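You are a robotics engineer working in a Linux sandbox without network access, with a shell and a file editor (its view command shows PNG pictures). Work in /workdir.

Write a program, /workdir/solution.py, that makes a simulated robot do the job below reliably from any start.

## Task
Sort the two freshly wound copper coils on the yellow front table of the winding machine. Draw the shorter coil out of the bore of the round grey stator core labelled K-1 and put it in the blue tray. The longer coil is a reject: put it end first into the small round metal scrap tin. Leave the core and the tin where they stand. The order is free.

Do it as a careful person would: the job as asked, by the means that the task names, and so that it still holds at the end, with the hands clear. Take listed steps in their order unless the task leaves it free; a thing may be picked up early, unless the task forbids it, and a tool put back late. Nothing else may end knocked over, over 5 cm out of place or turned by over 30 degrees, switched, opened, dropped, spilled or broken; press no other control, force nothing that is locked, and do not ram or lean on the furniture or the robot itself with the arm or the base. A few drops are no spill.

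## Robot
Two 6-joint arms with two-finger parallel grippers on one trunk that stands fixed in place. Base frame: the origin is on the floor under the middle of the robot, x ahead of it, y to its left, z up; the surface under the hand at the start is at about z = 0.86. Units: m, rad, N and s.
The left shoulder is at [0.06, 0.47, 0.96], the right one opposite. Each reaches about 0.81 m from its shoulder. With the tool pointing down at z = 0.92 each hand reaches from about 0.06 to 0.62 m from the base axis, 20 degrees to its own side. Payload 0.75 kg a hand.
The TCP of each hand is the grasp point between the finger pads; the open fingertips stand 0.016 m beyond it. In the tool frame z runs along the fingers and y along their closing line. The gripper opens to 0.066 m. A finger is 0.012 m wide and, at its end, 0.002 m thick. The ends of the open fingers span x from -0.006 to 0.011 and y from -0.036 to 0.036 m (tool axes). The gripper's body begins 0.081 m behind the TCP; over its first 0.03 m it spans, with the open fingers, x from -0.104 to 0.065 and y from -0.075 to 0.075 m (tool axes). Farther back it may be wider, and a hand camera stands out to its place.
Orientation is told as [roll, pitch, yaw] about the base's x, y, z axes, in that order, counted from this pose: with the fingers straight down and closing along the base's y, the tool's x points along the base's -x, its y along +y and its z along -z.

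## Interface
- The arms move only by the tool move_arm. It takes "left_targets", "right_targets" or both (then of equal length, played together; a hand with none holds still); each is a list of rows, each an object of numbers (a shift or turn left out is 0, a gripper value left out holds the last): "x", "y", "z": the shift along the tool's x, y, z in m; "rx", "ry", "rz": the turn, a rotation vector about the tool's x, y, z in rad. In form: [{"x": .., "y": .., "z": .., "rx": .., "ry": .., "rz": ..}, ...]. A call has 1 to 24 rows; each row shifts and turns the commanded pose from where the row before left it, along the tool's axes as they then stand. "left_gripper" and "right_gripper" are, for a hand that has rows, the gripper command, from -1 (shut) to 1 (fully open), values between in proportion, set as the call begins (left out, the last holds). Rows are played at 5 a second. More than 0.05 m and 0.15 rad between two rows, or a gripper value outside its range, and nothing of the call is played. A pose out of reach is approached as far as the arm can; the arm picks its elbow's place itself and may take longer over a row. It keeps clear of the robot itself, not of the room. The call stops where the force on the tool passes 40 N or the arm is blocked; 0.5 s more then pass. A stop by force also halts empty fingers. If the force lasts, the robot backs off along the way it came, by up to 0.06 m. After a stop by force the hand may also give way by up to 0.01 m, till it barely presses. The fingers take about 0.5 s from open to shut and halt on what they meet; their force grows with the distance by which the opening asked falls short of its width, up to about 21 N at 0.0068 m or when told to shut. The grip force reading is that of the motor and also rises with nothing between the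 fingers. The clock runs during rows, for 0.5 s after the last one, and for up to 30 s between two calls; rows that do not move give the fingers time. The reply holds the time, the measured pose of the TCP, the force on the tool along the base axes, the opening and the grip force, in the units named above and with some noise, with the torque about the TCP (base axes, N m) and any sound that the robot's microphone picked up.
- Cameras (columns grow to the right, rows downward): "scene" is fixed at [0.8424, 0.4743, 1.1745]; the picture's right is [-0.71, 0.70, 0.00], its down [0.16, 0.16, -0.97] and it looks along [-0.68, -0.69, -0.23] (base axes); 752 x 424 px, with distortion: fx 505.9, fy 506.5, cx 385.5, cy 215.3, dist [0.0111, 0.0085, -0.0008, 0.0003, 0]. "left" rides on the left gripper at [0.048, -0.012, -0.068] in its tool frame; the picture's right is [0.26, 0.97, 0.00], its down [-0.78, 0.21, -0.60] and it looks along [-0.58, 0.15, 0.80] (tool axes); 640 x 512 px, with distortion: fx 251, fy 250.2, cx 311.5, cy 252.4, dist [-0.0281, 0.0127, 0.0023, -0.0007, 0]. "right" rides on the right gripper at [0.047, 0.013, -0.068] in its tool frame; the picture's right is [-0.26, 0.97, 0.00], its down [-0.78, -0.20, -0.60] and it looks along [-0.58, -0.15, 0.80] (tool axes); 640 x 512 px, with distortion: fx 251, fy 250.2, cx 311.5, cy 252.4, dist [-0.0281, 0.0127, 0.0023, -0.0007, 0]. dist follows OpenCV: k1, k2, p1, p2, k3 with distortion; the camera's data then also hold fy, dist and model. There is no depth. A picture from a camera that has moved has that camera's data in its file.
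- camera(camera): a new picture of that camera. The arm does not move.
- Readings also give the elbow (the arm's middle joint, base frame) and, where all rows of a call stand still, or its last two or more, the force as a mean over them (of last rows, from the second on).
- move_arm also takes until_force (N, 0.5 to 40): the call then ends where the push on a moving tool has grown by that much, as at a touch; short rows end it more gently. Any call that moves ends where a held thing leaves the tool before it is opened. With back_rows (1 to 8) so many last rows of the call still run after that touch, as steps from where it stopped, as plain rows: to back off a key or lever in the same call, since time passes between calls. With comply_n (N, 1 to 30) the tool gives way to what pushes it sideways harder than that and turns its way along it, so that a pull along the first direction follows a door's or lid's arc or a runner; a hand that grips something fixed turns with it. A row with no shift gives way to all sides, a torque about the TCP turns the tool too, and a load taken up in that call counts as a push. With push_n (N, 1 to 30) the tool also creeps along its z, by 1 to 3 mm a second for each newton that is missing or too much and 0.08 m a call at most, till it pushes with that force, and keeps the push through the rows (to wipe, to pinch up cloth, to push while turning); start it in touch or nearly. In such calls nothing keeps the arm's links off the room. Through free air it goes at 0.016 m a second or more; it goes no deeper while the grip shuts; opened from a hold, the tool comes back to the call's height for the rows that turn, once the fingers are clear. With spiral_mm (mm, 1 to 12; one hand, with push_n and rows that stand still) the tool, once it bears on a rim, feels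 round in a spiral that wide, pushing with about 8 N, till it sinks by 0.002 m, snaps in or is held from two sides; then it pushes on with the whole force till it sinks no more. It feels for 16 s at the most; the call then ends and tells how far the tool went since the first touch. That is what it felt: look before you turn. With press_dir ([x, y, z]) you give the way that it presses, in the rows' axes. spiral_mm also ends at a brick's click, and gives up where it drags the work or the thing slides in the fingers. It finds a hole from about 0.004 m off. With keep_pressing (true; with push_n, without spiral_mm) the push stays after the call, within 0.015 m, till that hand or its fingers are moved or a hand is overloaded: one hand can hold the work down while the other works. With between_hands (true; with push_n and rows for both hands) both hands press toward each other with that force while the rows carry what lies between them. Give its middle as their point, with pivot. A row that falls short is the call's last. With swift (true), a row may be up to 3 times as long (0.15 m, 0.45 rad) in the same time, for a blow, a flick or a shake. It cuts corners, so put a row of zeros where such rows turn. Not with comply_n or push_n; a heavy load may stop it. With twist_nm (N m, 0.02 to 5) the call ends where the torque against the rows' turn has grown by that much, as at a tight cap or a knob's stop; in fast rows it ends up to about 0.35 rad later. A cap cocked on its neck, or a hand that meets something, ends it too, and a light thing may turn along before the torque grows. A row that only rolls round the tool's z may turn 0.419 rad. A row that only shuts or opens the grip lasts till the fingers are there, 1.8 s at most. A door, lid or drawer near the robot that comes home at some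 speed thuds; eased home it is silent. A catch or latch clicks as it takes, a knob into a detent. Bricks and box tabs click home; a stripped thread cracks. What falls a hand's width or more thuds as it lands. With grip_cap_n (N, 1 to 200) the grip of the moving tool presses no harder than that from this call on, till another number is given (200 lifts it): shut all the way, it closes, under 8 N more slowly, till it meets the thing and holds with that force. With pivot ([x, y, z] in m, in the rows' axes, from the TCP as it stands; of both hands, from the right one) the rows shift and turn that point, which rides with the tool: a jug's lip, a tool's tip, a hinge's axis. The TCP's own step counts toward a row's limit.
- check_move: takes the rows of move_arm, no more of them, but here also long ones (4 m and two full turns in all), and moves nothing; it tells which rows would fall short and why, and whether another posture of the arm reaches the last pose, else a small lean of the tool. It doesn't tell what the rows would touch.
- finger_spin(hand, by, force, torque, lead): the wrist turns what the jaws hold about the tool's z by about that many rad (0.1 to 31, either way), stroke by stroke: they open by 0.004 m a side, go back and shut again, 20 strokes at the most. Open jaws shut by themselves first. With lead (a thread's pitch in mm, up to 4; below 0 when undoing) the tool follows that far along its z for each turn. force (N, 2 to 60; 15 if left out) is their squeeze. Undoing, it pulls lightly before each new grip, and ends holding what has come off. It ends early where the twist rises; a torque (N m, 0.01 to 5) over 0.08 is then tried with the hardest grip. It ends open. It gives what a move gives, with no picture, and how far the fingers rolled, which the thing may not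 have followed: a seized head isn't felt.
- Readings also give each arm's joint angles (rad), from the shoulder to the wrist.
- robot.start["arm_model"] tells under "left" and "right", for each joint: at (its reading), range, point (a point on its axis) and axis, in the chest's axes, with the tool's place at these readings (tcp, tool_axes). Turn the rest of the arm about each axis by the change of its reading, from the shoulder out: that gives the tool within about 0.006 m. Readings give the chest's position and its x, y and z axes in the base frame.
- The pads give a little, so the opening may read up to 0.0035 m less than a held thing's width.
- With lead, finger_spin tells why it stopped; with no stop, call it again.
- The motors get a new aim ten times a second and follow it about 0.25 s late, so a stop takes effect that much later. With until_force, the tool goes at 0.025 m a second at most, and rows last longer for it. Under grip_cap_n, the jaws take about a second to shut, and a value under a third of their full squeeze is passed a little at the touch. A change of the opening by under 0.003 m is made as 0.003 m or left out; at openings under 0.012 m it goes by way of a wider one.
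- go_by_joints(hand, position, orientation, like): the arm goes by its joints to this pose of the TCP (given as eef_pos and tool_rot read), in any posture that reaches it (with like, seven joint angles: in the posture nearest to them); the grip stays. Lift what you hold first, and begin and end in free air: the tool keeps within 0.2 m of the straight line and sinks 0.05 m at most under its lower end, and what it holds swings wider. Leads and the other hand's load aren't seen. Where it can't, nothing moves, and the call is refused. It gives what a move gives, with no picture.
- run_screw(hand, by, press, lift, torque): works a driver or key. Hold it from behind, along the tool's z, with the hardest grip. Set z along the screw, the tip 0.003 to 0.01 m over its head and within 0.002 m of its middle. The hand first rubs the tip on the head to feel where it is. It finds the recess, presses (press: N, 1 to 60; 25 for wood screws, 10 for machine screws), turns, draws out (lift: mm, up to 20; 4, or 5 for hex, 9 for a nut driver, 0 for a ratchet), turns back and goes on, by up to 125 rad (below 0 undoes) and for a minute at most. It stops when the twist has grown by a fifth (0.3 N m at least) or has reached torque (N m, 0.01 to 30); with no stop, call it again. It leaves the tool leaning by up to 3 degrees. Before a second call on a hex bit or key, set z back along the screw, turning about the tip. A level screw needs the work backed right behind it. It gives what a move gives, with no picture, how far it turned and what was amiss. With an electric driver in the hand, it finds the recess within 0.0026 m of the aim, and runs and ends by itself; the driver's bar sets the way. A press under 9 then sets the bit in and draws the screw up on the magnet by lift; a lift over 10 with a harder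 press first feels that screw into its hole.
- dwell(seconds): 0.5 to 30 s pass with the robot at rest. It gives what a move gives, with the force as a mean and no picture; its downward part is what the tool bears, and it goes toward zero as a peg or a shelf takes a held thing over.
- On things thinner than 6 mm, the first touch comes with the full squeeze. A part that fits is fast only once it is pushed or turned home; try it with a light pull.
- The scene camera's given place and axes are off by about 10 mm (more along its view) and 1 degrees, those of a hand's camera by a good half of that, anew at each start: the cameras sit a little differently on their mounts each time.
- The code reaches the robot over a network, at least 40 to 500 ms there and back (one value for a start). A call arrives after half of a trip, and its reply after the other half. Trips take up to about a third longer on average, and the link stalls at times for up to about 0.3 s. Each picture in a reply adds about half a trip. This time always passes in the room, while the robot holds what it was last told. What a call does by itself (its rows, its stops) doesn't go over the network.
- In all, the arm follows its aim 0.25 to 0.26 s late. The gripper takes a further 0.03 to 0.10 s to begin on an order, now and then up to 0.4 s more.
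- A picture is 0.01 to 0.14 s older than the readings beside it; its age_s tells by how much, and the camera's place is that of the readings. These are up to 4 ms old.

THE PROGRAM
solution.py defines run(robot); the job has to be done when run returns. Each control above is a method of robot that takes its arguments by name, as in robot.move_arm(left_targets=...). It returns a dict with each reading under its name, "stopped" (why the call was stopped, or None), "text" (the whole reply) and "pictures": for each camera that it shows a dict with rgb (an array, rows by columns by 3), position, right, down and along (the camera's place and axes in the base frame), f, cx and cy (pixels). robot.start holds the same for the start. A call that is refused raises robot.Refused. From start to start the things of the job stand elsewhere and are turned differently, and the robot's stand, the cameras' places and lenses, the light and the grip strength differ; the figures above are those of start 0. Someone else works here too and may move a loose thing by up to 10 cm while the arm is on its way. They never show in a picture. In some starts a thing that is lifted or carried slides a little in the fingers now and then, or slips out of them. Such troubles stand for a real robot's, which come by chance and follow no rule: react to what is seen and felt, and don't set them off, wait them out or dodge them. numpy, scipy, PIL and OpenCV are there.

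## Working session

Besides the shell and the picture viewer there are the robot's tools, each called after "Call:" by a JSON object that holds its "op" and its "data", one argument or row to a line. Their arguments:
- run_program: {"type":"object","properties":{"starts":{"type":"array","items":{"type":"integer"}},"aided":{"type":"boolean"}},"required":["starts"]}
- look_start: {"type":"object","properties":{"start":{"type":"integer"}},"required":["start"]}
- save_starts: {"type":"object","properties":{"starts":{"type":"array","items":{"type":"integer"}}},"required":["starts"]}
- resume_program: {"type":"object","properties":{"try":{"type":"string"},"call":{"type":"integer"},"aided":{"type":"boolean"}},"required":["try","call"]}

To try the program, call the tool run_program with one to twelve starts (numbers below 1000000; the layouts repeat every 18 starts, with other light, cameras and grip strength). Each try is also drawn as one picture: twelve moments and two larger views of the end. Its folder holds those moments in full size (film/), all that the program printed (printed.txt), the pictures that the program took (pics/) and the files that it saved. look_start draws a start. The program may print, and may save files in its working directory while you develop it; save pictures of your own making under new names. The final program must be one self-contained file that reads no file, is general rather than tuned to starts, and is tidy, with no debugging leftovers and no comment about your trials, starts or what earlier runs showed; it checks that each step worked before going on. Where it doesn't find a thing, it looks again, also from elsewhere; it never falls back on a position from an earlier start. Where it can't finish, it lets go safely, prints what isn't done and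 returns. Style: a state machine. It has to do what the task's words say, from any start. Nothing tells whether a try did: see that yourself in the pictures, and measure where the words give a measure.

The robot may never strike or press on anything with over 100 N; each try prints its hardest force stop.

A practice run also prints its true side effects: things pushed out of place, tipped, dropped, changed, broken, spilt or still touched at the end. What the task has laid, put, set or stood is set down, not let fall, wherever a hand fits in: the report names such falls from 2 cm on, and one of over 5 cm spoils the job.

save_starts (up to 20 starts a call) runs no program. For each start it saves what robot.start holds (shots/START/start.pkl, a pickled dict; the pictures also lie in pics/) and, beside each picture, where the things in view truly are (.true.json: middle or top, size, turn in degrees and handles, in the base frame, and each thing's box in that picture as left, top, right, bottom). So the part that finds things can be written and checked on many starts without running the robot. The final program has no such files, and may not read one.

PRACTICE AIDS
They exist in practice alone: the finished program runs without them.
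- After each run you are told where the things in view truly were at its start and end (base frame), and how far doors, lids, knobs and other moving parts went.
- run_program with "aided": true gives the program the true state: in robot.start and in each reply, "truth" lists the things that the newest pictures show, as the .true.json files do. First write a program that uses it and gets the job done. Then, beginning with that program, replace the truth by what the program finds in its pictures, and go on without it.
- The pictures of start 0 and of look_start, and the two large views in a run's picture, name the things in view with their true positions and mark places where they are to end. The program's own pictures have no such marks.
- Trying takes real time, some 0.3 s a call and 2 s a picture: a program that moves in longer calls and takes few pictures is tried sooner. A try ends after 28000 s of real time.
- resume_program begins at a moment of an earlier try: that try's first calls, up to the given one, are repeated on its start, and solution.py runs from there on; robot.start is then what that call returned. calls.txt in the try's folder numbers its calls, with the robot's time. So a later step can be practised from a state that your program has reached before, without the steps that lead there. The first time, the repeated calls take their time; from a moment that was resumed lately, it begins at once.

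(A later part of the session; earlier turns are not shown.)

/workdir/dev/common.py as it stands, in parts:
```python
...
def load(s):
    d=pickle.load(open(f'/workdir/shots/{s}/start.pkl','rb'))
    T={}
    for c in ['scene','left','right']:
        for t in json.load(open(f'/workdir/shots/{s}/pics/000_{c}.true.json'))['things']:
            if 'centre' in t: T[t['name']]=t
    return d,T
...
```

```bash
cd /workdir; ls; ls dev runs; cat dev/p1_base.py
```

```text
dev
pics
runs
shots
solution.py
start0
dev:
common.py
errfit.py
fing.pkl
fing.py
fing2.pkl
fing2.py
hand.py
kin.py
p1_base.py
t_belief.py
tp.pkl
truepose.py
vis.py

runs:
002_start1
003_start1
003_start2
003_start3
003_start9
004_start4
004_start5
"""Sort the two copper coils: the short one from the core into the tray, the long one end first into the tin.

The hand cameras find the things and, from their outlines, calibrate the arms. Grasps and
placings are chosen from candidates by reach and clearance. A state machine runs the job.
"""
from dataclasses import dataclass

import cv2
import numpy as np
from scipy.linalg import block_diag
from scipy.optimize import least_squares, minimize
from scipy.spatial.transform import Rotation

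# Sizes of the things, in m.
TABLE_Z = 0.86
FLOOR = 0.003
CORE_R, CORE_H, BORE_R = 0.055, 0.04, 0.025
TIN_R, TIN_H = 0.04, 0.055
TRAY_HALF, TRAY_H, TRAY_CORNER = np.array([0.095, 0.065]), 0.028, 0.015
COIL_R = 0.017
COIL_LENGTH = {'short': 0.072, 'long': 0.098}
TOP = {'core': TABLE_Z + CORE_H, 'tin': TABLE_Z + TIN_H, 'tray': TABLE_Z + TRAY_H}

# The part of the table that is searched, as a map seen from above.
CELL = 0.002
MAP = np.stack(np.meshgrid(np.arange(0.14, 0.76, CELL), np.arange(-0.46, 0.42, CELL), indexing='ij'), -1)

# The hand, in tool axes. FINGERTIP is the outline that the hand camera sees, y outward from the pad.
FULL_OPENING = 0.066
FINGERTIP = np.array([[0.0124, 0.0116, -0.008], [0.0078, 0.0003, 0.016],
                      [-0.0019, 0.0, 0.015], [-0.0101, 0.0021, -0.008]])

# How far a joint trails its command when it moves up and when it moves down, in rad.
LAG_UP = np.array([0.003, 0.011, 0.010, 0.002, 0.003, 0.003])
LAG_DOWN = np.array([-0.003, -0.023, -0.009, -0.002, -0.007, -0.003])

# Expected errors of an arm: joint offsets, base shift, tool turn, and a part that drifts with the posture.
DRIFT_SIGMA = np.array([0.002] * 3 + [0.009] * 3)
ARM_SIGMA = np.r_[np.radians([1.2, 1.0, 1.0, 3.0, 2.0, 2.0]), [0.004] * 3, [0.008] * 3, DRIFT_SIGMA]

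UP = np.array([0.0, 0.0, 1.0])
TOOL_DOWN = np.diag([-1.0, 1.0, -1.0])


# ---------------------------------------------------------------- geometry

def rot(v):
    return cv2.Rodrigues(np.asarray(v, float))[0]


def rotvec(m):
    return Rotation.from_matrix(m).as_rotvec()


def unit(v):
    return v / np.maximum(np.linalg.norm(v, axis=-1, keepdims=True), 1e-12)


def ramp(x, zero, one):
    return np.clip((x - zero) / (one - zero), 0, 1)


def wrap(angle, period=2 * np.pi):
    return (angle + period / 2) % period - period / 2


def level(angle):
    return np.array([np.cos(angle), np.sin(angle), 0.0])


def heading_of(v):
    return np.arctan2(v[1], v[0])


def tool_axes(heading, tilt, flipped):
    """Fingers leaning by tilt toward heading. The hand camera is on the lower side, or on the upper if flipped."""
    return rot(UP * heading) @ rot([0, -tilt, 0]) @ TOOL_DOWN @ rot(UP * np.pi * flipped)


def box_distance(xy, half, corner):
    """Signed distance from the outline of a rectangle with round corners."""
    d = np.abs(xy) - half + corner
    return np.linalg.norm(np.maximum(d, 0), axis=-1) + np.minimum(d.max(-1), 0) - corner


def side_distance(name, xy, place):
    """Signed distance, seen from above, from the outline of the core, tin or tray at place (x, y, yaw)."""
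    if name == 'tray':
        return box_distance((xy - place[:2]) @ rot(UP * place[2])[:2, :2], TRAY_HALF, TRAY_CORNER)
    return np.linalg.norm(xy - place[:2], axis=-1) - (CORE_R if name == 'core' else TIN_R)


def top_outline(name, place):
    """Points on the upper outer edge of the core, tin or tray, and the outward directions there."""
    if name == 'tray':
        points, outward = [], []
        for k in range(4):
            turn = rot(UP * k * np.pi / 2)
            a, b = TRAY_HALF[::-1] if k % 2 else TRAY_HALF
            t = np.arange(TRAY_CORNER - b, b - TRAY_CORNER, 0.006)
            points.append(a * turn[:, 0] + t[:, None] * turn[:, 1])
            outward.append(np.tile(turn[:, 0], (len(t), 1)))
        points, outward = np.vstack(points), np.vstack(outward)
    else:
        a = np.linspace(0, 2 * np.pi, 72, endpoint=False)
        outward = np.c_[np.cos(a), np.sin(a), 0 * a]
        points = outward * (CORE_R if name == 'core' else TIN_R)
    turn = rot(UP * place[2])
    return points @ turn.T + np.r_[place[:2], TOP[name]], outward @ turn.T


# ---------------------------------------------------------------- pictures

def sample(image, px, outside=0.0):
    px = np.asarray(px, np.float32)
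    grid = px.reshape(-1, px.shape[-2], 2)
    return cv2.remap(image, grid, None, cv2.INTER_LINEAR, borderValue=outside).reshape(px.shape[:-1])


def find_edges(image, px, normal, reach):
    """Offsets along the normals at which the image rises most steeply, and by how much it rises."""
    steps = np.arange(-reach - 1.5, reach + 1.51, 0.25)
    profile = sample(image, px[:, None] + steps[None, :, None] * normal[:, None], np.nan)
    rise = np.nan_to_num(profile[:, 12:] - profile[:, :-12])
    near = np.abs(np.arange(rise.shape[1]) - rise.argmax(1)[:, None]) <= 6
    weight = near * np.maximum(rise - 0.6 * rise.max(1, keepdims=True), 0) + 1e-9
    return weight @ steps[6:-6] / weight.sum(1), rise.max(1)


class View:
    """A picture with its colour classes, its lens and the camera's place."""

    def __init__(self, picture):
        self.pos = np.array(picture['position'], float)
        self.axes = Rotation.from_matrix(np.array([picture[k] for k in ('right', 'down', 'along')]).T).as_matrix()
        self.focal = np.array([picture['f'], picture.get('fy', picture['f'])])
        self.centre = np.array([picture['cx'], picture['cy']])
        self.dist = np.array(picture.get('dist', np.zeros(5)), float)

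        rgb = cv2.GaussianBlur(np.asarray(picture['rgb'], np.float32) / 255, (0, 0), 0.7)
        hue, sat, self.value = cv2.split(cv2.cvtColor(rgb, cv2.COLOR_RGB2HSV))
        r, g, b = cv2.split(rgb)
        table = (hue > 38) & (hue < 68) & (sat > 0.55) & (self.value > 0.4)
        table_hue = np.median(hue[table]) if table.sum() > 2000 else 48.0
        warmth = (np.minimum(r, g) - b) / (self.value + 0.03)
        self.lack_of_blue = 1 - b
        self.copper = ((hue < table_hue - 12) & (hue > 5) & (sat > 0.33) & (self.value > 0.15)).astype(np.float32)
        self.blue = ramp((b - r) / (self.value + 0.03), 0.28, 0.40) * ((hue > 200) & (hue < 245) & (self.value > 0.15))
        self.yellow = ramp(warmth, 0.12, 0.32) * ((hue > 30) & (hue < 75)) * (1 - self.copper)
        self.grey = ramp(warmth, 0.26, 0.10) * (1 - self.blue) * (1 - self.copper) * ramp(self.value, 0.15, 0.27)
        self.clear = np.ones_like(self.value)

    def pixels(self, points):
        """Pixels of points that are given in the camera's own axes."""
        xy = np.clip(points[..., :2] / np.maximum(points[..., 2:], 1e-4), -3, 3)
        x, y = xy[..., 0], xy[..., 1]
        k1, k2, p1, p2, k3 = self.dist
        r2 = x * x + y * y
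        k = 1 + r2 * (k1 + r2 * (k2 + r2 * k3))
        bent = np.stack([x * k + 2 * p1 * x * y + p2 * (r2 + 2 * x * x),
                         y * k + p1 * (r2 + 2 * y * y) + 2 * p2 * x * y], -1)
        return bent * self.focal + self.centre

    def project(self, points):
        return self.pixels((points - self.pos) @ self.axes)

    def on_plane(self, px, point, normal=UP):
        """Where the rays through these pixels meet a plane."""
        lens = np.array([[self.focal[0], 0, self.centre[0]], [0, self.focal[1], self.centre[1]], [0, 0, 1]])
        xy = cv2.undistortPoints(np.asarray(px, float).reshape(-1, 1, 2), lens, self.dist)[:, 0]
        rays = np.c_[xy, np.ones(len(xy))] @ self.axes.T
        return self.pos + rays * ((point - self.pos) @ normal / np.minimum(rays @ normal, -1e-3))[:, None]

    def from_above(self, z, *images):
        """The images laid out on the map at height z; what cannot be seen is zero."""
        px = self.project(np.dstack([MAP, np.full(MAP.shape[:2], z)]))
        return [sample(image * self.clear, px) for image in images]

    def hide_fingers(self, mount, opening):
        pos, axes = mount
        for side in (-1, 1):
            a, b, c, d = self.pixels(((FINGERTIP + [0, opening / 2, 0]) * [1, side, 1] - pos) @ axes)
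            outer, inner = b + 900 * unit(a - b), c + 900 * unit(d - c)
            shape = np.array([outer, b, c, inner, outer + inner - b]).round().astype(np.int32)
            cv2.fillPoly(self.clear, [shape], 0)
            cv2.polylines(self.clear, [shape], True, 0, 7)


def locate_camera(view, mount, opening):
    """The hand camera's place in the tool frame from the fingertips in its picture, and the share of them that fits."""
    pos, axes = mount
    t = np.linspace(0.1, 0.9, 12)[:, None]
    edges = [(side, a, b) for side in (-1, 1)
             for corners in [(FINGERTIP + [0, opening / 2, 0]) * [1, side, 1]] for a, b in zip(corners, corners[1:])]
    points = np.vstack([a + t * (b - a) for _, a, b in edges])
    ahead = np.vstack([a + (t + 0.01) * (b - a) for _, a, b in edges])
    sides = np.repeat([side for side, _, _ in edges], len(t))[:, None]
    light = np.minimum(view.value, 0.6)

    def outline(place):
        px = view.pixels((points - place) @ axes)
        return px, unit(view.pixels((ahead - place) @ axes) - px)[:, ::-1] * [-1, 1] * sides

    across, depth = np.arange(-0.016, 0.0161, 0.001), np.arange(-0.028, 0.0281, 0.002)
    places = pos + np.stack(np.meshgrid(across, across, depth), -1).reshape(-1, 3) @ axes.T
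    px, normal = view.pixels((points - places[:, None]) @ axes), outline(pos)[1]
    contrast = sample(light, px + 4 * normal) - np.maximum(sample(light, px - 4 * normal, 1.0), 0.22)
    pos = places[contrast.mean(1).argmax()]
    for reach in (6, 3):
        px, normal = outline(pos)
        offset, rise = find_edges(light, px, normal, reach)
        seen, sure = px + offset[:, None] * normal, rise > 0.08
        fit = least_squares(lambda p: ((outline(p)[0] - seen) * normal).sum(1) * sure, pos, x_scale=0.003, loss='cauchy')
        pos = fit.x
    return pos, np.mean(sure & (np.abs(fit.fun) < 1.5))


def spot(view, name):
    """Rough places (x, y, yaw) that may be the core, tin or tray: its colour within its outline, yellow around it."""
    free = 1 - view.copper
    body, yellow, seen = view.from_above(TOP[name], view.blue if name == 'tray' else view.grey, view.yellow, free)
    reach = 0.13 if name == 'tray' else 0.07
    g = np.arange(-reach, reach + CELL / 2, CELL)
    cells = np.stack(np.meshgrid(g, g, indexing='ij'), -1)

    def share(image, zone):
        zone = zone.astype(np.float32) / zone.sum()
        visible = cv2.filter2D(seen, -1, zone, borderType=cv2.BORDER_CONSTANT)
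        return cv2.filter2D(image, -1, zone, borderType=cv2.BORDER_CONSTANT) / np.maximum(visible, 0.45)

    places = []
    for yaw in np.radians(np.arange(0, 180, 6)) if name == 'tray' else [0.0]:
        d = side_distance(name, cells, np.array([0, 0, yaw]))
        within, around = (d < -0.002) & (d > (-0.03 if name == 'tray' else -0.012)), (d > 0.002) & (d < 0.012)
        score = share(body - yellow, within) - share(body, around) + 0.3 * share(yellow, around)
        for _ in range(1 if name == 'tray' else 3):
            cell = np.unravel_index(score.argmax(), score.shape)
            places.append((score[cell], np.r_[MAP[cell], yaw]))
            score[np.linalg.norm(MAP - MAP[cell], axis=-1) < 0.04] = 0
    places.sort(key=lambda item: -item[0])
    return [place for score, place in places[:1 if name == 'tray' else 3] if score > 0.5]


# ---------------------------------------------------------------- arms

class Arm:
    """Kinematics and readings of one arm. error holds its calibration, laid out as ARM_SIGMA."""

    def __init__(self, name, start):
        model = start['arm_model'][name]
        chest, origin = np.array(start['chest axes'], float).T, np.array(start['chest position'])
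        self.name = name
        self.used = [i for i, axis in enumerate(model['axis']) if np.linalg.norm(axis) > 0.5]
        self.home = np.array(model['at'])[self.used]
        self.limits = np.array(model['range'])[self.used]
        self.points = np.array(model['point'])[self.used] @ chest.T + origin
        self.joint_axes = unit(np.array(model['axis'])[self.used] @ chest.T)
        self.tcp = chest @ model['tcp'] + origin
        self.tcp_axes = Rotation.from_matrix(chest @ np.array(model['tool_axes']).T).as_matrix()
        self.side = np.sign(self.points[0, 1])
        self.error = np.zeros(len(ARM_SIGMA))
        self.read(start)
        self.command = self.q.copy()
        view = View(start['pictures'][name])
        self.mount = (self.tcp_axes.T @ (view.pos - self.tcp), self.tcp_axes.T @ view.axes)

    def read(self, reply):
        self.q = np.array(reply[self.name + '_joint angles'])[self.used]
        self.opening = reply[self.name + '_opening']

    def chain(self, q):
        """The TCP, the tool's axes, and the point and axis of each joint, without calibration."""
        turn, shift, points, axes = np.eye(3), np.zeros(3), [], []
        for angle, point, axis in zip(q - self.home, self.points, self.joint_axes):
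            points.append(turn @ point + shift)
            axes.append(turn @ axis)
            turn = turn @ rot(axis * angle)
            shift = points[-1] - turn @ point
        return turn @ self.tcp + shift, turn @ self.tcp_axes, np.array(points), np.array(axes)

    def pose(self, q=None, error=None):
        """Where the tool truly is at these joint readings."""
        e = self.error if error is None else error
        pos, axes = self.chain((self.q if q is None else q) + e[:6])[:2]
        return pos + e[6:9] + e[12:15], rot(e[15:18]) @ axes @ rot(e[9:12])

    def camera(self, error=None):
        pos, axes = self.pose(error=error)
        return pos + axes @ self.mount[0], axes @ self.mount[1]

    def solve(self, pos, axes, seed):
        """Joint readings near seed that bring the tool to this pose, or None."""
        e = self.error
        pos, axes = pos - e[6:9] - e[12:15], rot(-e[15:18]) @ axes @ rot(-e[9:12])
        q = seed + e[:6]
        for _ in range(30):
            at, turned, points, joint_axes = self.chain(q)
            miss = np.r_[pos - at, 0.2 * rotvec(axes @ turned.T)]
            if np.linalg.norm(miss) < 2e-4:
                q = q - e[:6]
                q[3:] = wrap(q[3:])
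                return q if self.room(q) > 0 else None
            jacobian = np.r_[np.cross(joint_axes, at - points).T, 0.2 * joint_axes.T]
            step = np.linalg.solve(jacobian.T @ jacobian + 1e-5 * np.eye(6), jacobian.T @ miss)
            q = q + step * min(1.0, 0.5 / np.abs(step).max())
        return None

    def room(self, q):
        """How far, in rad, these joints stay from their ends, from a stretched elbow and from a straight wrist."""
        return min((q - self.limits[:, 0]).min() - 0.06, (self.limits[:, 1] - q).min() - 0.06, q[2] - 0.4, q[4] - 0.2)

    def reach(self, pos, axes):
        """Joint readings for this pose with the elbow up and the wrist bent forward, or None."""
        wrist = pos - 0.2 * axes[:, 2] - self.points[0]
        seed = np.array([self.home[0], 0.2, 1.5, 0.0, 1.2, 0.0])
        seed[0] += self.joint_axes[0, 2] * wrap(heading_of(wrist) - heading_of(self.tcp - self.points[0]))
        if np.linalg.norm(wrist[:2]) > 0.62:
            return None
        _, turned, _, joint_axes = self.chain(seed)
        forearm, pitch = joint_axes[3], joint_axes[4]
        wanted = unit(np.cross(forearm, axes[:, 2])) * np.sign(np.cross(forearm, turned[:, 2]) @ pitch)
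        seed[3] = np.arctan2(np.cross(pitch, wanted) @ forearm, pitch @ wanted)
        _, turned, _, joint_axes = self.chain(seed)
        seed[5] = np.arctan2(np.cross(turned[:, 1], axes[:, 1]) @ joint_axes[5], turned[:, 1] @ axes[:, 1])
        return self.solve(pos, axes, seed)

    def line(self, q, pos, axes, step=0.015):
        """Joint readings along the straight way from q to this pose, or None."""
        start, start_axes = self.pose(q)
        turn = rotvec(axes @ start_axes.T)
        n = int(max(np.linalg.norm(pos - start) / step, np.linalg.norm(turn) / (5 * step))) + 1
        way = [q]
        for t in np.arange(1, n + 1) / n:
            q = self.solve(start + t * (pos - start), rot(t * turn) @ start_axes, q)
            if q is None or np.abs(q - way[-1]).max() > 0.6:
                return None
            way.append(q)
        return way[1:]

    def sweep(self, q, goal, step=0.03):
        """Joint readings along the way from q to goal on which all joints turn evenly."""
        poses = [self.pose(q + t * (goal - q)) for t in np.linspace(0, 1, 9)]
        longest = max(max(np.linalg.norm(b[0] - a[0]) / step, np.linalg.norm(rotvec(a[1].T @ b[1])) / 0.11)
                      for a, b in zip(poses, poses[1:]))
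        n = int(max(8 * longest, np.abs(goal - q).max() / 0.15)) + 1
        return [q + t * (goal - q) for t in np.arange(1, n + 1) / n]

    def rows(self, way):
        """The rows of move_arm for this way, with the commanded joints after each; they lead the joints by their lag."""
        rows, last, command = [], self.q, self.command
        lag = np.clip(command - last, 2 * LAG_DOWN, 2 * LAG_UP)
        for q in way:
            up, down = (np.maximum(lag, LAG_UP), np.minimum(lag, LAG_DOWN)) if len(way) == 1 else (LAG_UP, LAG_DOWN)
            lag = np.where(q - last > 0.002, up, np.where(q - last < -0.002, down, lag))
            (a, a_axes), (b, b_axes) = self.chain(command)[:2], self.chain(q + lag)[:2]
            parts = int(max(np.linalg.norm(b - a) / 0.045, np.linalg.norm(rotvec(a_axes.T @ b_axes)) / 0.135)) + 1
            for joints in np.linspace(command, q + lag, parts + 1)[1:]:
                b, b_axes = self.chain(joints)[:2]
                values = np.r_[a_axes.T @ (b - a), rotvec(a_axes.T @ b_axes)]
                rows.append((dict(zip(('x', 'y', 'z', 'rx', 'ry', 'rz'), values.tolist())), joints))
                a, a_axes = b, b_axes
            last, command = q, q + lag
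        return rows


# ---------------------------------------------------------------- calibration and the places of core, tin and tray

class Belief:
    """One Gaussian estimate of both arms' errors and of where the core, the tin and the tray stand."""

    def __init__(self, arms):
        n = len(ARM_SIGMA)
        self.arms = arms
        self.slot = {name: np.arange(n) + n * i for i, name in enumerate(arms)}
        self.slot.update({name: np.arange(3) + n * len(arms) + 3 * i for i, name in enumerate(TOP)})
        self.cov = np.diag(np.r_[np.tile(ARM_SIGMA, len(arms)), np.ones(3 * len(TOP))] ** 2)
        self.mean = np.zeros(len(self.cov))
        self.places = {}
        self.last_q = {name: arm.q for name, arm in arms.items()}

    def observe(self, arm, view):
        """Take in a picture of this arm's camera, put the view in its true place and return the names found in it."""
        self._drift(arm)
        view.pos, view.axes = arm.camera(self.mean[self.slot[arm.name]])
        found = {}
        for name in TOP:
            for place in spot(view, name):
                if self._fit(arm, view, {name: place})[2][name]:
                    found[name] = place
                    break
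        while found:
            mean, cov, fits = self._fit(arm, view, found)
            if all(fits.values()):
                self._join(mean, cov, list(found))
                break
            found = {name: place for name, place in found.items() if fits[name]}
        for name, each in self.arms.items():
            each.error = self.mean[self.slot[name]]
        view.pos, view.axes = arm.camera()
        self.places = {name: self.mean[self.slot[name]] for name in {*self.places, *found}
                       if name in found or not self._gone(view, name)}
        return set(found)

    def _drift(self, arm):
        keep = np.exp(-np.linalg.norm(arm.q - self.last_q[arm.name]) / 1.5 - 0.02)
        self.last_q[arm.name] = arm.q
        drift = self.slot[arm.name][-len(DRIFT_SIGMA):]
        self.mean[drift] *= keep
        self.cov[drift] *= keep
        self.cov[:, drift] *= keep
        self.cov[drift, drift] += (1 - keep ** 2) * DRIFT_SIGMA ** 2

    def _fit(self, arm, view, found):
        """Fit the arm's errors and new places of these things to their edges. Also tells which outlines fit."""
        n = len(self.mean)
        prior = np.r_[self.mean, np.concatenate(list(found.values()))]
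        information = block_diag(np.linalg.inv(self.cov), np.diag(np.tile([400.0, 400.0, 4.0], len(found))))
        active = np.r_[self.slot[arm.name], np.arange(n, len(prior))]
        outlines = [top_outline(name, np.zeros(3)) for name in found]
        owner = np.repeat(list(found), [len(points) for points, _ in outlines])

        def placed(x, part):
            return np.vstack([outline[part] @ rot(UP * yaw).T + np.array([px, py, 0]) * (part == 0)
                              for outline, (px, py, yaw) in zip(outlines, x[n:].reshape(-1, 3))])

        def pixels(x, shift=0.0):
            pos, axes = arm.camera(x[self.slot[arm.name]])
            return view.pixels((placed(x, 0) + shift - pos) @ axes)

        x = prior.copy()
        for reach in (10, 7, 5, 3, 3, 2):
            px, outward = pixels(x), placed(x, 1)
            normal = unit(pixels(x, 1e-4 * np.cross(UP, outward)) - px)[:, ::-1] * [-1, 1]
            normal *= np.sign(((pixels(x, 1e-4 * outward) - px) * normal).sum(1))[:, None]
            offset, rise = find_edges(view.lack_of_blue, px, normal, reach)
            edge = px + offset[:, None] * normal
            against_sky = (owner != 'tray') | (((view.pos - placed(x, 0)) * outward).sum(1) < 0)
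            visible = against_sky & (sample(view.clear * (1 - view.copper), px) > 0.9)
            sure = visible & (rise > 0.07) & (sample(view.yellow, edge + 3 * normal) > 0.3)
            weight = sure / (1 + (offset / (0.4 * reach)) ** 2) / 1.5 ** 2
            jacobian = np.zeros((len(px), len(x)))
            for i in active:
                jacobian[:, i] = ((pixels(x + 1e-5 * (np.arange(len(x)) == i)) - px) * normal).sum(1) / 1e-5
            cov = np.linalg.inv(information + jacobian.T @ (weight[:, None] * jacobian))
            step = cov @ (jacobian.T @ (weight * offset) - information @ (x - prior))
            x = x + step
        good = sure & (np.abs(offset - jacobian @ step) < 1.2)
        plausible = (x - prior)[:n] @ information[:n, :n] @ (x - prior)[:n] < 40
        fits = {}
        for i, name in enumerate(found):
            mine, xy = owner == name, n + 3 * i + np.arange(2)
            pinned = np.linalg.eigvalsh(np.linalg.inv(cov)[np.ix_(xy, xy)])[0] > 0.002 ** -2
            fits[name] = plausible and pinned and good[mine].sum() >= max(22, 0.5 * visible[mine].sum())
        return x, cov, fits

    def _join(self, mean, cov, names):
        """Tie each new place to the old one unless the thing has moved; then the new places take over."""
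        n = len(self.mean)
        new = {name: n + 3 * i + np.arange(3) for i, name in enumerate(names)}

        def difference(name):
            rows = (np.eye(len(mean))[new[name]] - np.eye(len(mean))[self.slot[name]])[:3 if name == 'tray' else 2]
            change = wrap(rows @ mean, np.pi)
            spread = rows @ cov @ rows.T + np.diag([0.0012, 0.0012, 0.01][:len(rows)]) ** 2
            return change @ np.linalg.solve(spread, change), rows, change, spread

        for name in sorted(set(names) & set(self.places), key=lambda name: difference(name)[0]):
            surprise, rows, change, spread = difference(name)
            if surprise < 16:
                gain = cov @ rows.T @ np.linalg.inv(spread)
                mean, cov = mean - gain @ change, cov - gain @ spread @ gain.T
        keep = np.arange(n)
        for name in names:
            keep[self.slot[name]] = new[name]
        self.mean, self.cov = mean[keep], cov[np.ix_(keep, keep)]

    def _gone(self, view, name):
        """Whether the picture shows bare table where the thing should be."""
        points, outward = top_outline(name, self.places[name])
        px = view.project(points - 0.015 * outward)
        seen = sample(view.clear * (1 - view.copper), px)
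        steep = (view.pos[2] - TOP[name]) > 0.3 * np.linalg.norm(view.pos[:2] - self.places[name][:2])
        return steep and seen.mean() > 0.3 and (sample(view.yellow, px) * seen).sum() > 0.5 * seen.sum()
```

```bash
cd /workdir; cat dev/common.py; cat dev/t_belief.py; cat solution.py; cat dev/hand.py
```

```text
import pickle, json, numpy as np, cv2
from scipy.spatial.transform import Rotation as Rot
R0=np.diag([-1.,1,-1])
def toolR(rpy): return Rot.from_euler('xyz',rpy).as_matrix()@R0
def load(s):
    d=pickle.load(open(f'/workdir/shots/{s}/start.pkl','rb'))
    T={}
    for c in ['scene','left','right']:
        for t in json.load(open(f'/workdir/shots/{s}/pics/000_{c}.true.json'))['things']:
            if 'centre' in t: T[t['name']]=t
    return d,T
def camR(p): return np.array([p['right'],p['down'],p['along']]).T
def proj(p,X):
    X=np.atleast_2d(X)
    c=(X-np.array(p['position']))@camR(p)
    x=c[:,0]/c[:,2];y=c[:,1]/c[:,2]
    k1,k2,p1,p2,k3=p['dist']
    r2=x*x+y*y;k=1+k1*r2+k2*r2**2+k3*r2**3
    xd=x*k+2*p1*x*y+p2*(r2+2*x*x);yd=y*k+p1*(r2+2*y*y)+2*p2*x*y
    return np.c_[p['f']*xd+p['cx'],p['fy']*yd+p['cy']]
def montage(ims,path,cols=4,scale=1.0):
    ims=[cv2.resize(i,None,fx=scale,fy=scale,interpolation=cv2.INTER_AREA if scale<1 else cv2.INTER_CUBIC) if scale!=1 else i for i in ims]
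    h=max(i.shape[0] for i in ims);w=max(i.shape[1] for i in ims)
    rows=(len(ims)+cols-1)//cols
    M=np.zeros((rows*h,cols*w,3),np.uint8)
    for k,i in enumerate(ims):
        if i.ndim==2:i=np.dstack([i]*3)
        M[k//cols*h:k//cols*h+i.shape[0],k%cols*w:k%cols*w+i.shape[1]]=i
    cv2.imwrite(path,M[...,::-1])
import sys,time
from common import load,pickle,montage
from p1_base import *
np.set_printoptions(precision=1,suppress=True,linewidth=200)
NAME={'core':'bare stator core','tin':'scrap tin','tray':'coil tray'}
TP=pickle.load(open('tp.pkl','rb'));k=0
for s in [1,2,3,9]:
    L=pickle.load(open(f'../runs/003_start{s}/log.pkl','rb'));d,T=load(s)
    arms={h:Arm(h,d) for h in ('left','right')};B=Belief(arms)
    for h,a in arms.items():
        p,q=locate_camera(View(d['pictures'][h]),a.mount,a.opening);a.mount=(p,a.mount[1])
    for h,r,c in [(h,d,d) for h in ('right','left')]+L[1:]:
        a=arms[h];a.read(r);v=View(c['pictures'][h]);v.hide_fingers(a.mount,a.opening);p0=a.pose()[0]
        t=time.time();f=B.observe(a,v);t=time.time()-t
        tp=TP[k];k+=1;p,R=a.pose()
        if s in (1,3): print(s,h[0],'%.1fs'%t,'jump',(p-p0)*1e3,'rot',np.degrees(rotvec(R@tp[6].T)),*[(n+('*' if n in f else ' '))+str((B.places[n][:2]-T[NAME[n]]['centre'][:2])*1e3) for n in TOP if n in B.places])
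    print(s,{n:(B.places[n][:2]-T[NAME[n]]['centre'][:2])*1e3 for n in B.places})
import numpy as np
from scipy.spatial.transform import Rotation as Rot
def rot(v):
    import cv2
    return cv2.Rodrigues(np.asarray(v,float))[0]
def rotvec(R): return Rot.from_matrix(R).as_rotvec()
class Kin:
    def __init__(s,start,h):
        m=start['arm_model'][h]
        s.use=[i for i,a in enumerate(m['axis']) if np.linalg.norm(a)>0.5]
        C=np.array(start['chest axes'],float).T; c=np.array(start['chest position'])
        s.at=np.array(m['at'])[s.use]; s.lim=np.array(m['range'])[s.use]
        s.pt=np.array(m['point'])[s.use]@C.T+c
        ax=np.array(m['axis'])[s.use]@C.T; s.ax=ax/np.linalg.norm(ax,axis=1)[:,None]
        s.tcp=C@np.array(m['tcp'])+c
        s.R=Rot.from_matrix(C@np.array(m['tool_axes']).T).as_matrix()
    def fk(s,q):
        R=np.eye(3);t=np.zeros(3);P=[];A=[]
        for d,p,a in zip(q-s.at,s.pt,s.ax):
            P.append(R@p+t);A.append(R@a)
            Q=rot(a*d); t=t+R@(p-Q@p); R=R@Q
        return R@s.tcp+t,R@s.R,np.array(P),np.array(A)
    def ik(s,p,R,q,n=40):
        q=q.copy()
        for _ in range(n):
            p1,R1,P,A=s.fk(q)
            e=np.r_[p-p1,0.2*rotvec(R@R1.T)]
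            if np.linalg.norm(e)<2e-4: return q
            J=np.r_[np.cross(A,p1-P).T,0.2*A.T]
            d=np.linalg.solve(J.T@J+1e-5*np.eye(6),J.T@e)
            q+=d*min(1,0.4/np.abs(d).max())
        return None
import pickle, time
R0=np.diag([-1.,1,-1])
def pose(head,tilt,flip):
    R=rot([0,0,np.radians(head)])@rot([0,-np.radians(tilt),0])@R0
    return R@rot([0,0,np.pi]) if flip else R
def run(robot):
    log=[]
    K={h:Kin(robot.start,h) for h in ('left','right')}
    Q={h:K[h].at.copy() for h in K}
    def go(h,p,R,still=1):
        k=K[h];q=k.ik(np.array(p),R,Q[h])
        if q is not None:
            q[5]=(q[5]+np.pi)%(2*np.pi)-np.pi
        if q is None or (q<k.lim[:,0]+.05).any() or (q>k.lim[:,1]-.05).any(): return
        n=1
        while True:
            P=[k.fk(Q[h]+(q-Q[h])*t)[:2] for t in np.linspace(0,1,n+1)]
            D=[np.r_[a[1].T@(b[0]-a[0]),rotvec(a[1].T@b[1])] for a,b in zip(P,P[1:])]
            if max(np.linalg.norm(d[:3]) for d in D)<0.02 and max(np.linalg.norm(d[3:]) for d in D)<0.14:break
            n+=1
        rows=[dict(zip(['x','y','z','rx','ry','rz'],map(float,d))) for d in D]+[{'x':0.0}]*still
        while rows:
            kw={h+'_targets':rows[:24]};rows=rows[24:]
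            r=robot.move_arm(**kw)
        log.append((h,Q[h],q,np.array(r[h+'_joint angles'])[k.use],r))
        Q[h]=q
    rng=np.random.default_rng(int(robot.start['left_eef_pos'][1]*1e4))
    go('left',[0.22,0.30,1.1],pose(0,0,0))
    for h,sg in (('right',-1),('left',1)):
        for hd,ti,fl in [(0,25,1),(-sg*80,60,0),(-sg*10,45,0),(0,0,0)]:
            p=np.array([0.38,sg*0.11,1.04])+rng.uniform(-1,1,3)*[0.05,0.05,0]
            go(h,p+[0,0,0.04],pose(hd,ti,fl))
            go(h,p,pose(hd,ti,fl))
            for i in range(5):
                p=p+rng.normal(size=3)*rng.choice([0.004,0.012]);p[2]=np.clip(p[2],1.01,1.06)
                go(h,p,pose(hd,ti,fl))
            go(h,p+[0,0,0.05],pose(hd,ti,fl))
        go(h,[0.22,sg*0.3,1.1],pose(0,0,0))
    pickle.dump((robot.start,log),open('log.pkl','wb'))
from common import *
from vis import *
from scipy.optimize import least_squares
ims=[]
def box(x,y,z):
    P=np.array([[a,b,c] for a in x for b in y for c in z]);return [(P[i],P[j]) for i in range(8) for j in range(i) if bin(i^j).count('1')==1]
E=box((-0.022,0.03),(-0.065,0.065),(-0.115,-0.081))+box((-0.104,-0.05),(-0.025,0.025),(-0.135,-0.088))+box((0.035,0.062),(-0.027,0.001),(-0.082,-0.055))
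F=[]
for s in (-1,1):
    secs=[(0.016,-0.002,0.008,0.002),(-0.008,-0.010,0.013,0.012),(-0.04,-0.018,0.02,0.026),(-0.081,-0.02,0.022,0.03)]
    for (z,a,b,t),(z2,a2,b2,t2) in zip(secs,secs[1:]):
        for x,x2 in ((a,a2),(b,b2)):
            for y,y2 in ((0,0),(t,t2)): F.append((np.array([x,s*(0.033+y),z]),np.array([x2,s*(0.033+y2),z2])))
_,ME,NOM=pickle.load(open('fing2.pkl','rb'))
TP=pickle.load(open('tp.pkl','rb'))
for s,h in ((1,'left'),(2,'right'),(14,'left'),(13,'left')):
    d,T=load(s);v=View(d['pictures']['scene']);R=toolR(d[h+'_tool_rot']);p=np.array(d[h+'_eef_pos'])
    c=v.project(p+R@[0,0,-0.06]).astype(int);S=4
    big=cv2.resize(np.pad(v.rgb,((120,120),(120,120),(0,0)))[c[1]:c[1]+220,c[0]+10:c[0]+230],None,fx=S,fy=S,interpolation=cv2.INTER_CUBIC)
    big=(255*(big/255)**0.6).astype(np.uint8)
    for L,col in ((E,(255,0,0)),(F,(0,255,0))):
      for a,b in L:
        q=(v.project(np.array([p+R@a,p+R@b]))-c+[110,120]+.5)*S
        cv2.line(big,tuple(q[0].astype(int).tolist()),tuple(q[1].astype(int).tolist()),col,1)
    ims.append(big)
montage(ims,'../pics/z.png',2,0.8)
from truepose import *
ims=[]
for s,i in ((1,7),(1,9),(2,8),(2,-1),(2,15),(3,-3)):
    L=pickle.load(open(f'../runs/003_start{s}/log.pkl','rb'));d,T=load(s);h,r,c=L[i]
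    m,q=calibrate_mount(View(d['pictures'][h]),*NOM[h],d[h+'_opening'])
    v=View(c['pictures'][h]);Rt=v.rot@NOM[h][1].T;pt=v.pos-Rt@NOM[h][0];v.pos=pt+Rt@m;mask_fingers(v,m,NOM[h][1],r[h+'_opening'])
    v.pos,v.rot,n,e=truepose(v,T)
    c=np.array(T['tall copper coil' if h=='right' else 'short copper coil']['centre']);z=c[2] if h=='right' else 0.915
    g=np.arange(-0.06,0.06,0.0003);X=np.stack(np.broadcast_arrays(c[0]-g[:,None],c[1]-g[None],z),-1)
    px=v.project(X).astype(np.float32);im=cv2.remap(v.rgb,px,None,cv2.INTER_CUBIC)
    for k in range(-5,6):
        u=int(200+k*33.33);im[u,::4]=0;im[::4,u]=0
    print(h,np.round(v.pos-c,3));ims.append(im)
montage(ims,'../pics/z2.png',3)
```

View /workdir/start0/pics/000_scene.png

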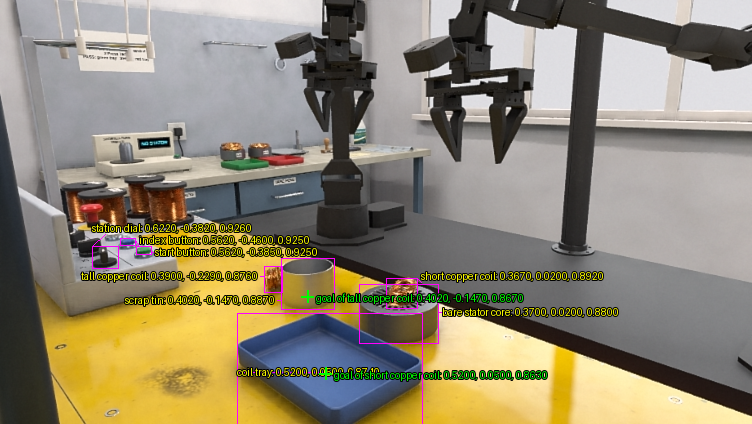

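View /workdir/pics/z2.png

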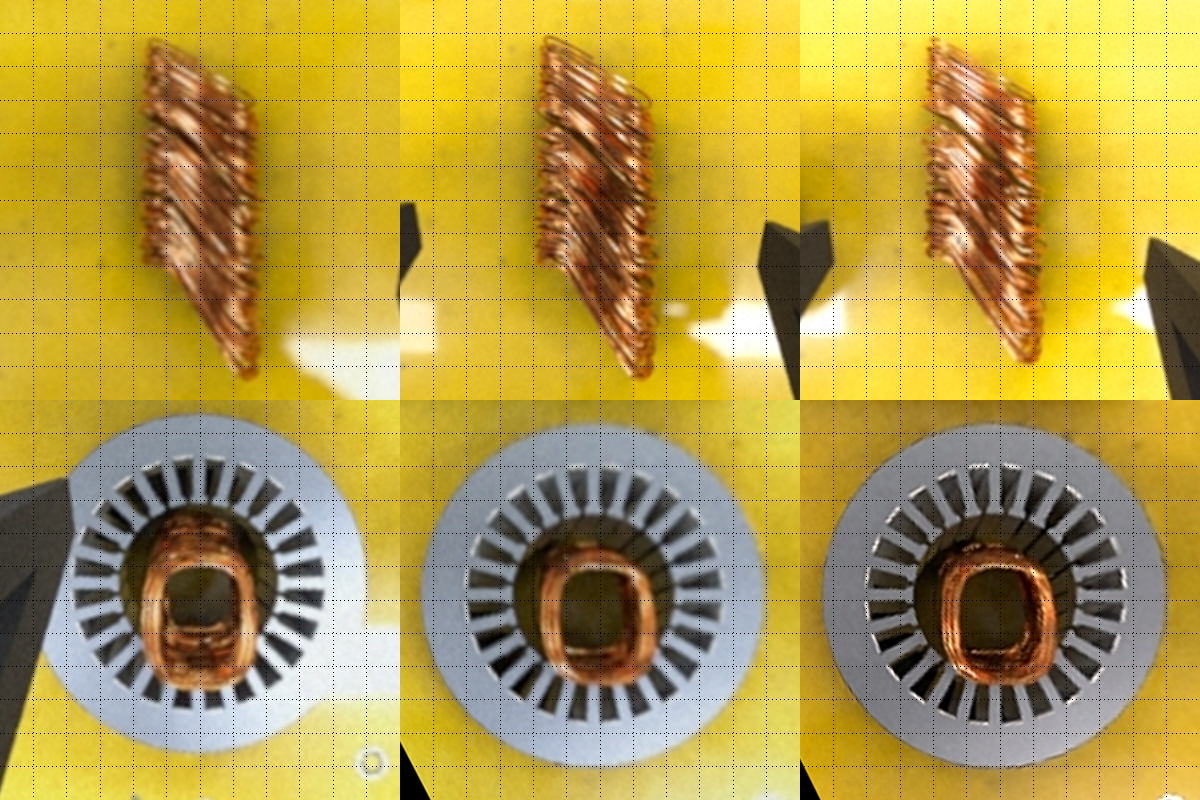

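```bash
cd /workdir; cat shots/0/pics/000_scene.true.json; python -c "
import pickle
d=pickle.load(open('shots/0/start.pkl','rb'))
print(d['arm_model']['right'])
print(d['text'][:1500])
"
```

```text
{"time_s": 0.0, "things": [{"name": "short copper coil", "centre": [0.367, 0.02, 0.892], "size": [0.033, 0.037, 0.072], "yaw": -90.0, "tilt": 15, "foot_top_z": [0.852, 0.931], "box": [386, 278, 417, 308]}, {"name": "coil tray", "top": [0.52, 0.05, 0.863], "size": [0.17, 0.11], "yaw": -92.0}, {"name": "tall copper coil", "centre": [0.39, -0.229, 0.876], "size": [0.033, 0.037, 0.098], "yaw": -90.0, "tilt": 90, "foot_top_z": [0.86, 0.893], "box": [264, 266, 282, 292]}, {"name": "scrap tin", "centre": [0.402, -0.147, 0.887], "size": [0.08, 0.08, 0.055], "yaw": -11.0, "tilt": 0, "foot_top_z": [0.86, 0.915], "box": [281, 258, 334, 309]}, {"name": "bare stator core", "centre": [0.37, 0.02, 0.88], "size": [0.11, 0.11, 0.04], "yaw": -90.0, "tilt": 0, "foot_top_z": [0.86, 0.9], "box": [359, 284, 438, 343]}, {"name": "coil tray", "centre": [0.52, 0.05, 0.874], "size": [0.19, 0.13, 0.028], "yaw": -90.0, "tilt": 0, "foot_top_z": [0.86, 0.888], "box": [237, 313, 422, 431]}, {"name": "start button", "centre": [0.562, -0.385, 0.925], "handles": [[0.562, -0.385, 0.929]], "moves": "slides", "axis": [0.0, 0.0, -1.0], "now": -0.0, "shut_open": [0.0, 0.005], "box": [136, 246, 151, 254]}, {"name": "index button", "centre": [0.562, -0.46, 0.925], "handles": [[0.562, -0.46, 0.929]], "moves": "slides", "axis": [0.0, 0.0, -1.0], "now": -0.0, "shut_open": [0.0, 0.005], "box": [120, 238, 135, 245]}, {"name": "station dial", "centre": [0.622, -0.382, 0.926], "handles": [[0.622, -0.382, 0.933]], "moves": "turns", "axis": [0.0, 0.0, -1.0], "pivot": [0.622, -0.382, 0.915], "now": 0.0, "shut_open": [0.0, 150.0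], "box": [92, 246, 118, 268]}, {"name": "sponge", "centre": [0.63, 0.25, 0.876], "corners": [[0.66, 0.205, 0.863], [0.66, 0.295, 0.863], [0.6, 0.295, 0.863], [0.6, 0.205, 0.889]], "top_z": 0.892}]}{'at': [0.85469, -0.02356, 0.0, 1.36851, 0.00314, 1.80467, 0.85451], 'range': [[-3.05433, 3.05433], [-1.81514, 1.22173], [0.0, 0.0], [0.03491, 3.10669], [-3.05433, 3.05433], [-1.8326, 2.19911], [-3.05433, 3.05433]], 'point': [[0.06, -0.47, -0.0481], [0.06, -0.47, 0.0], [0.06, -0.47, 0.0], [0.0944, -0.4304, 0.3013], [0.2224, -0.2834, 0.3461], [0.2864, -0.2099, 0.3685], [0.2856, -0.2103, 0.2638]], 'axis': [[0.0, 0.0, 1.0], [-0.7544, 0.6564, 0.0], [0.0, 0.0, 0.0], [-0.7544, 0.6564, 0.0], [0.6398, 0.7352, 0.2239], [-0.7548, 0.6559, 0.003], [-0.0076, -0.0041, -1.0]], 'slides': [False, False, False, False, False, False, False], 'tcp': [0.2849, -0.2107, 0.1688], 'tool_axes': [[-1.0, -0.0001, 0.0068], [-0.0001, 1.0, -0.0041], [-0.0068, -0.0041, -1.0]]}
time_s: 0.0
left_eef_pos: [0.2791, 0.0791, 1.1004]
left_tool_rot: [0.012, 0.005, -0.002]
left_ft_force: [0.9, -0.2, 0.5]
left_ft_torque: [0.08, 0.06, -0.02]
left_opening: 0.0659
left_grasp_force: 0.1
left_joint angles: [1.059, 0.361, 0.0, 0.939, 0.0, 1.855, 1.056]
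left_elbow: [0.1392, 0.3289, 1.2201]
right_eef_pos: [0.285, -0.2107, 1.1286]
right_tool_rot: [-0.003, 0.007, 0.0]
right_ft_force: [-0.1, 0.3, 0.0]
right_ft_torque: [-0.03, 0.05, -0.02]
right_opening: 0.0659
right_grasp_force: 0.0
right_joint angles: [0.855, -0.024, 0.0, 1.368, 0.003, 1.805, 0.855]
right_elbow: [0.0939, -0.4299, 1.2611]
chest position: [0.0001, 0.0, 0.9601]
chest axes: [[1.0, 0.0, 0.0], [0.0, 1.0, 0.0], [0.0, 0.0, 1.0]]
```

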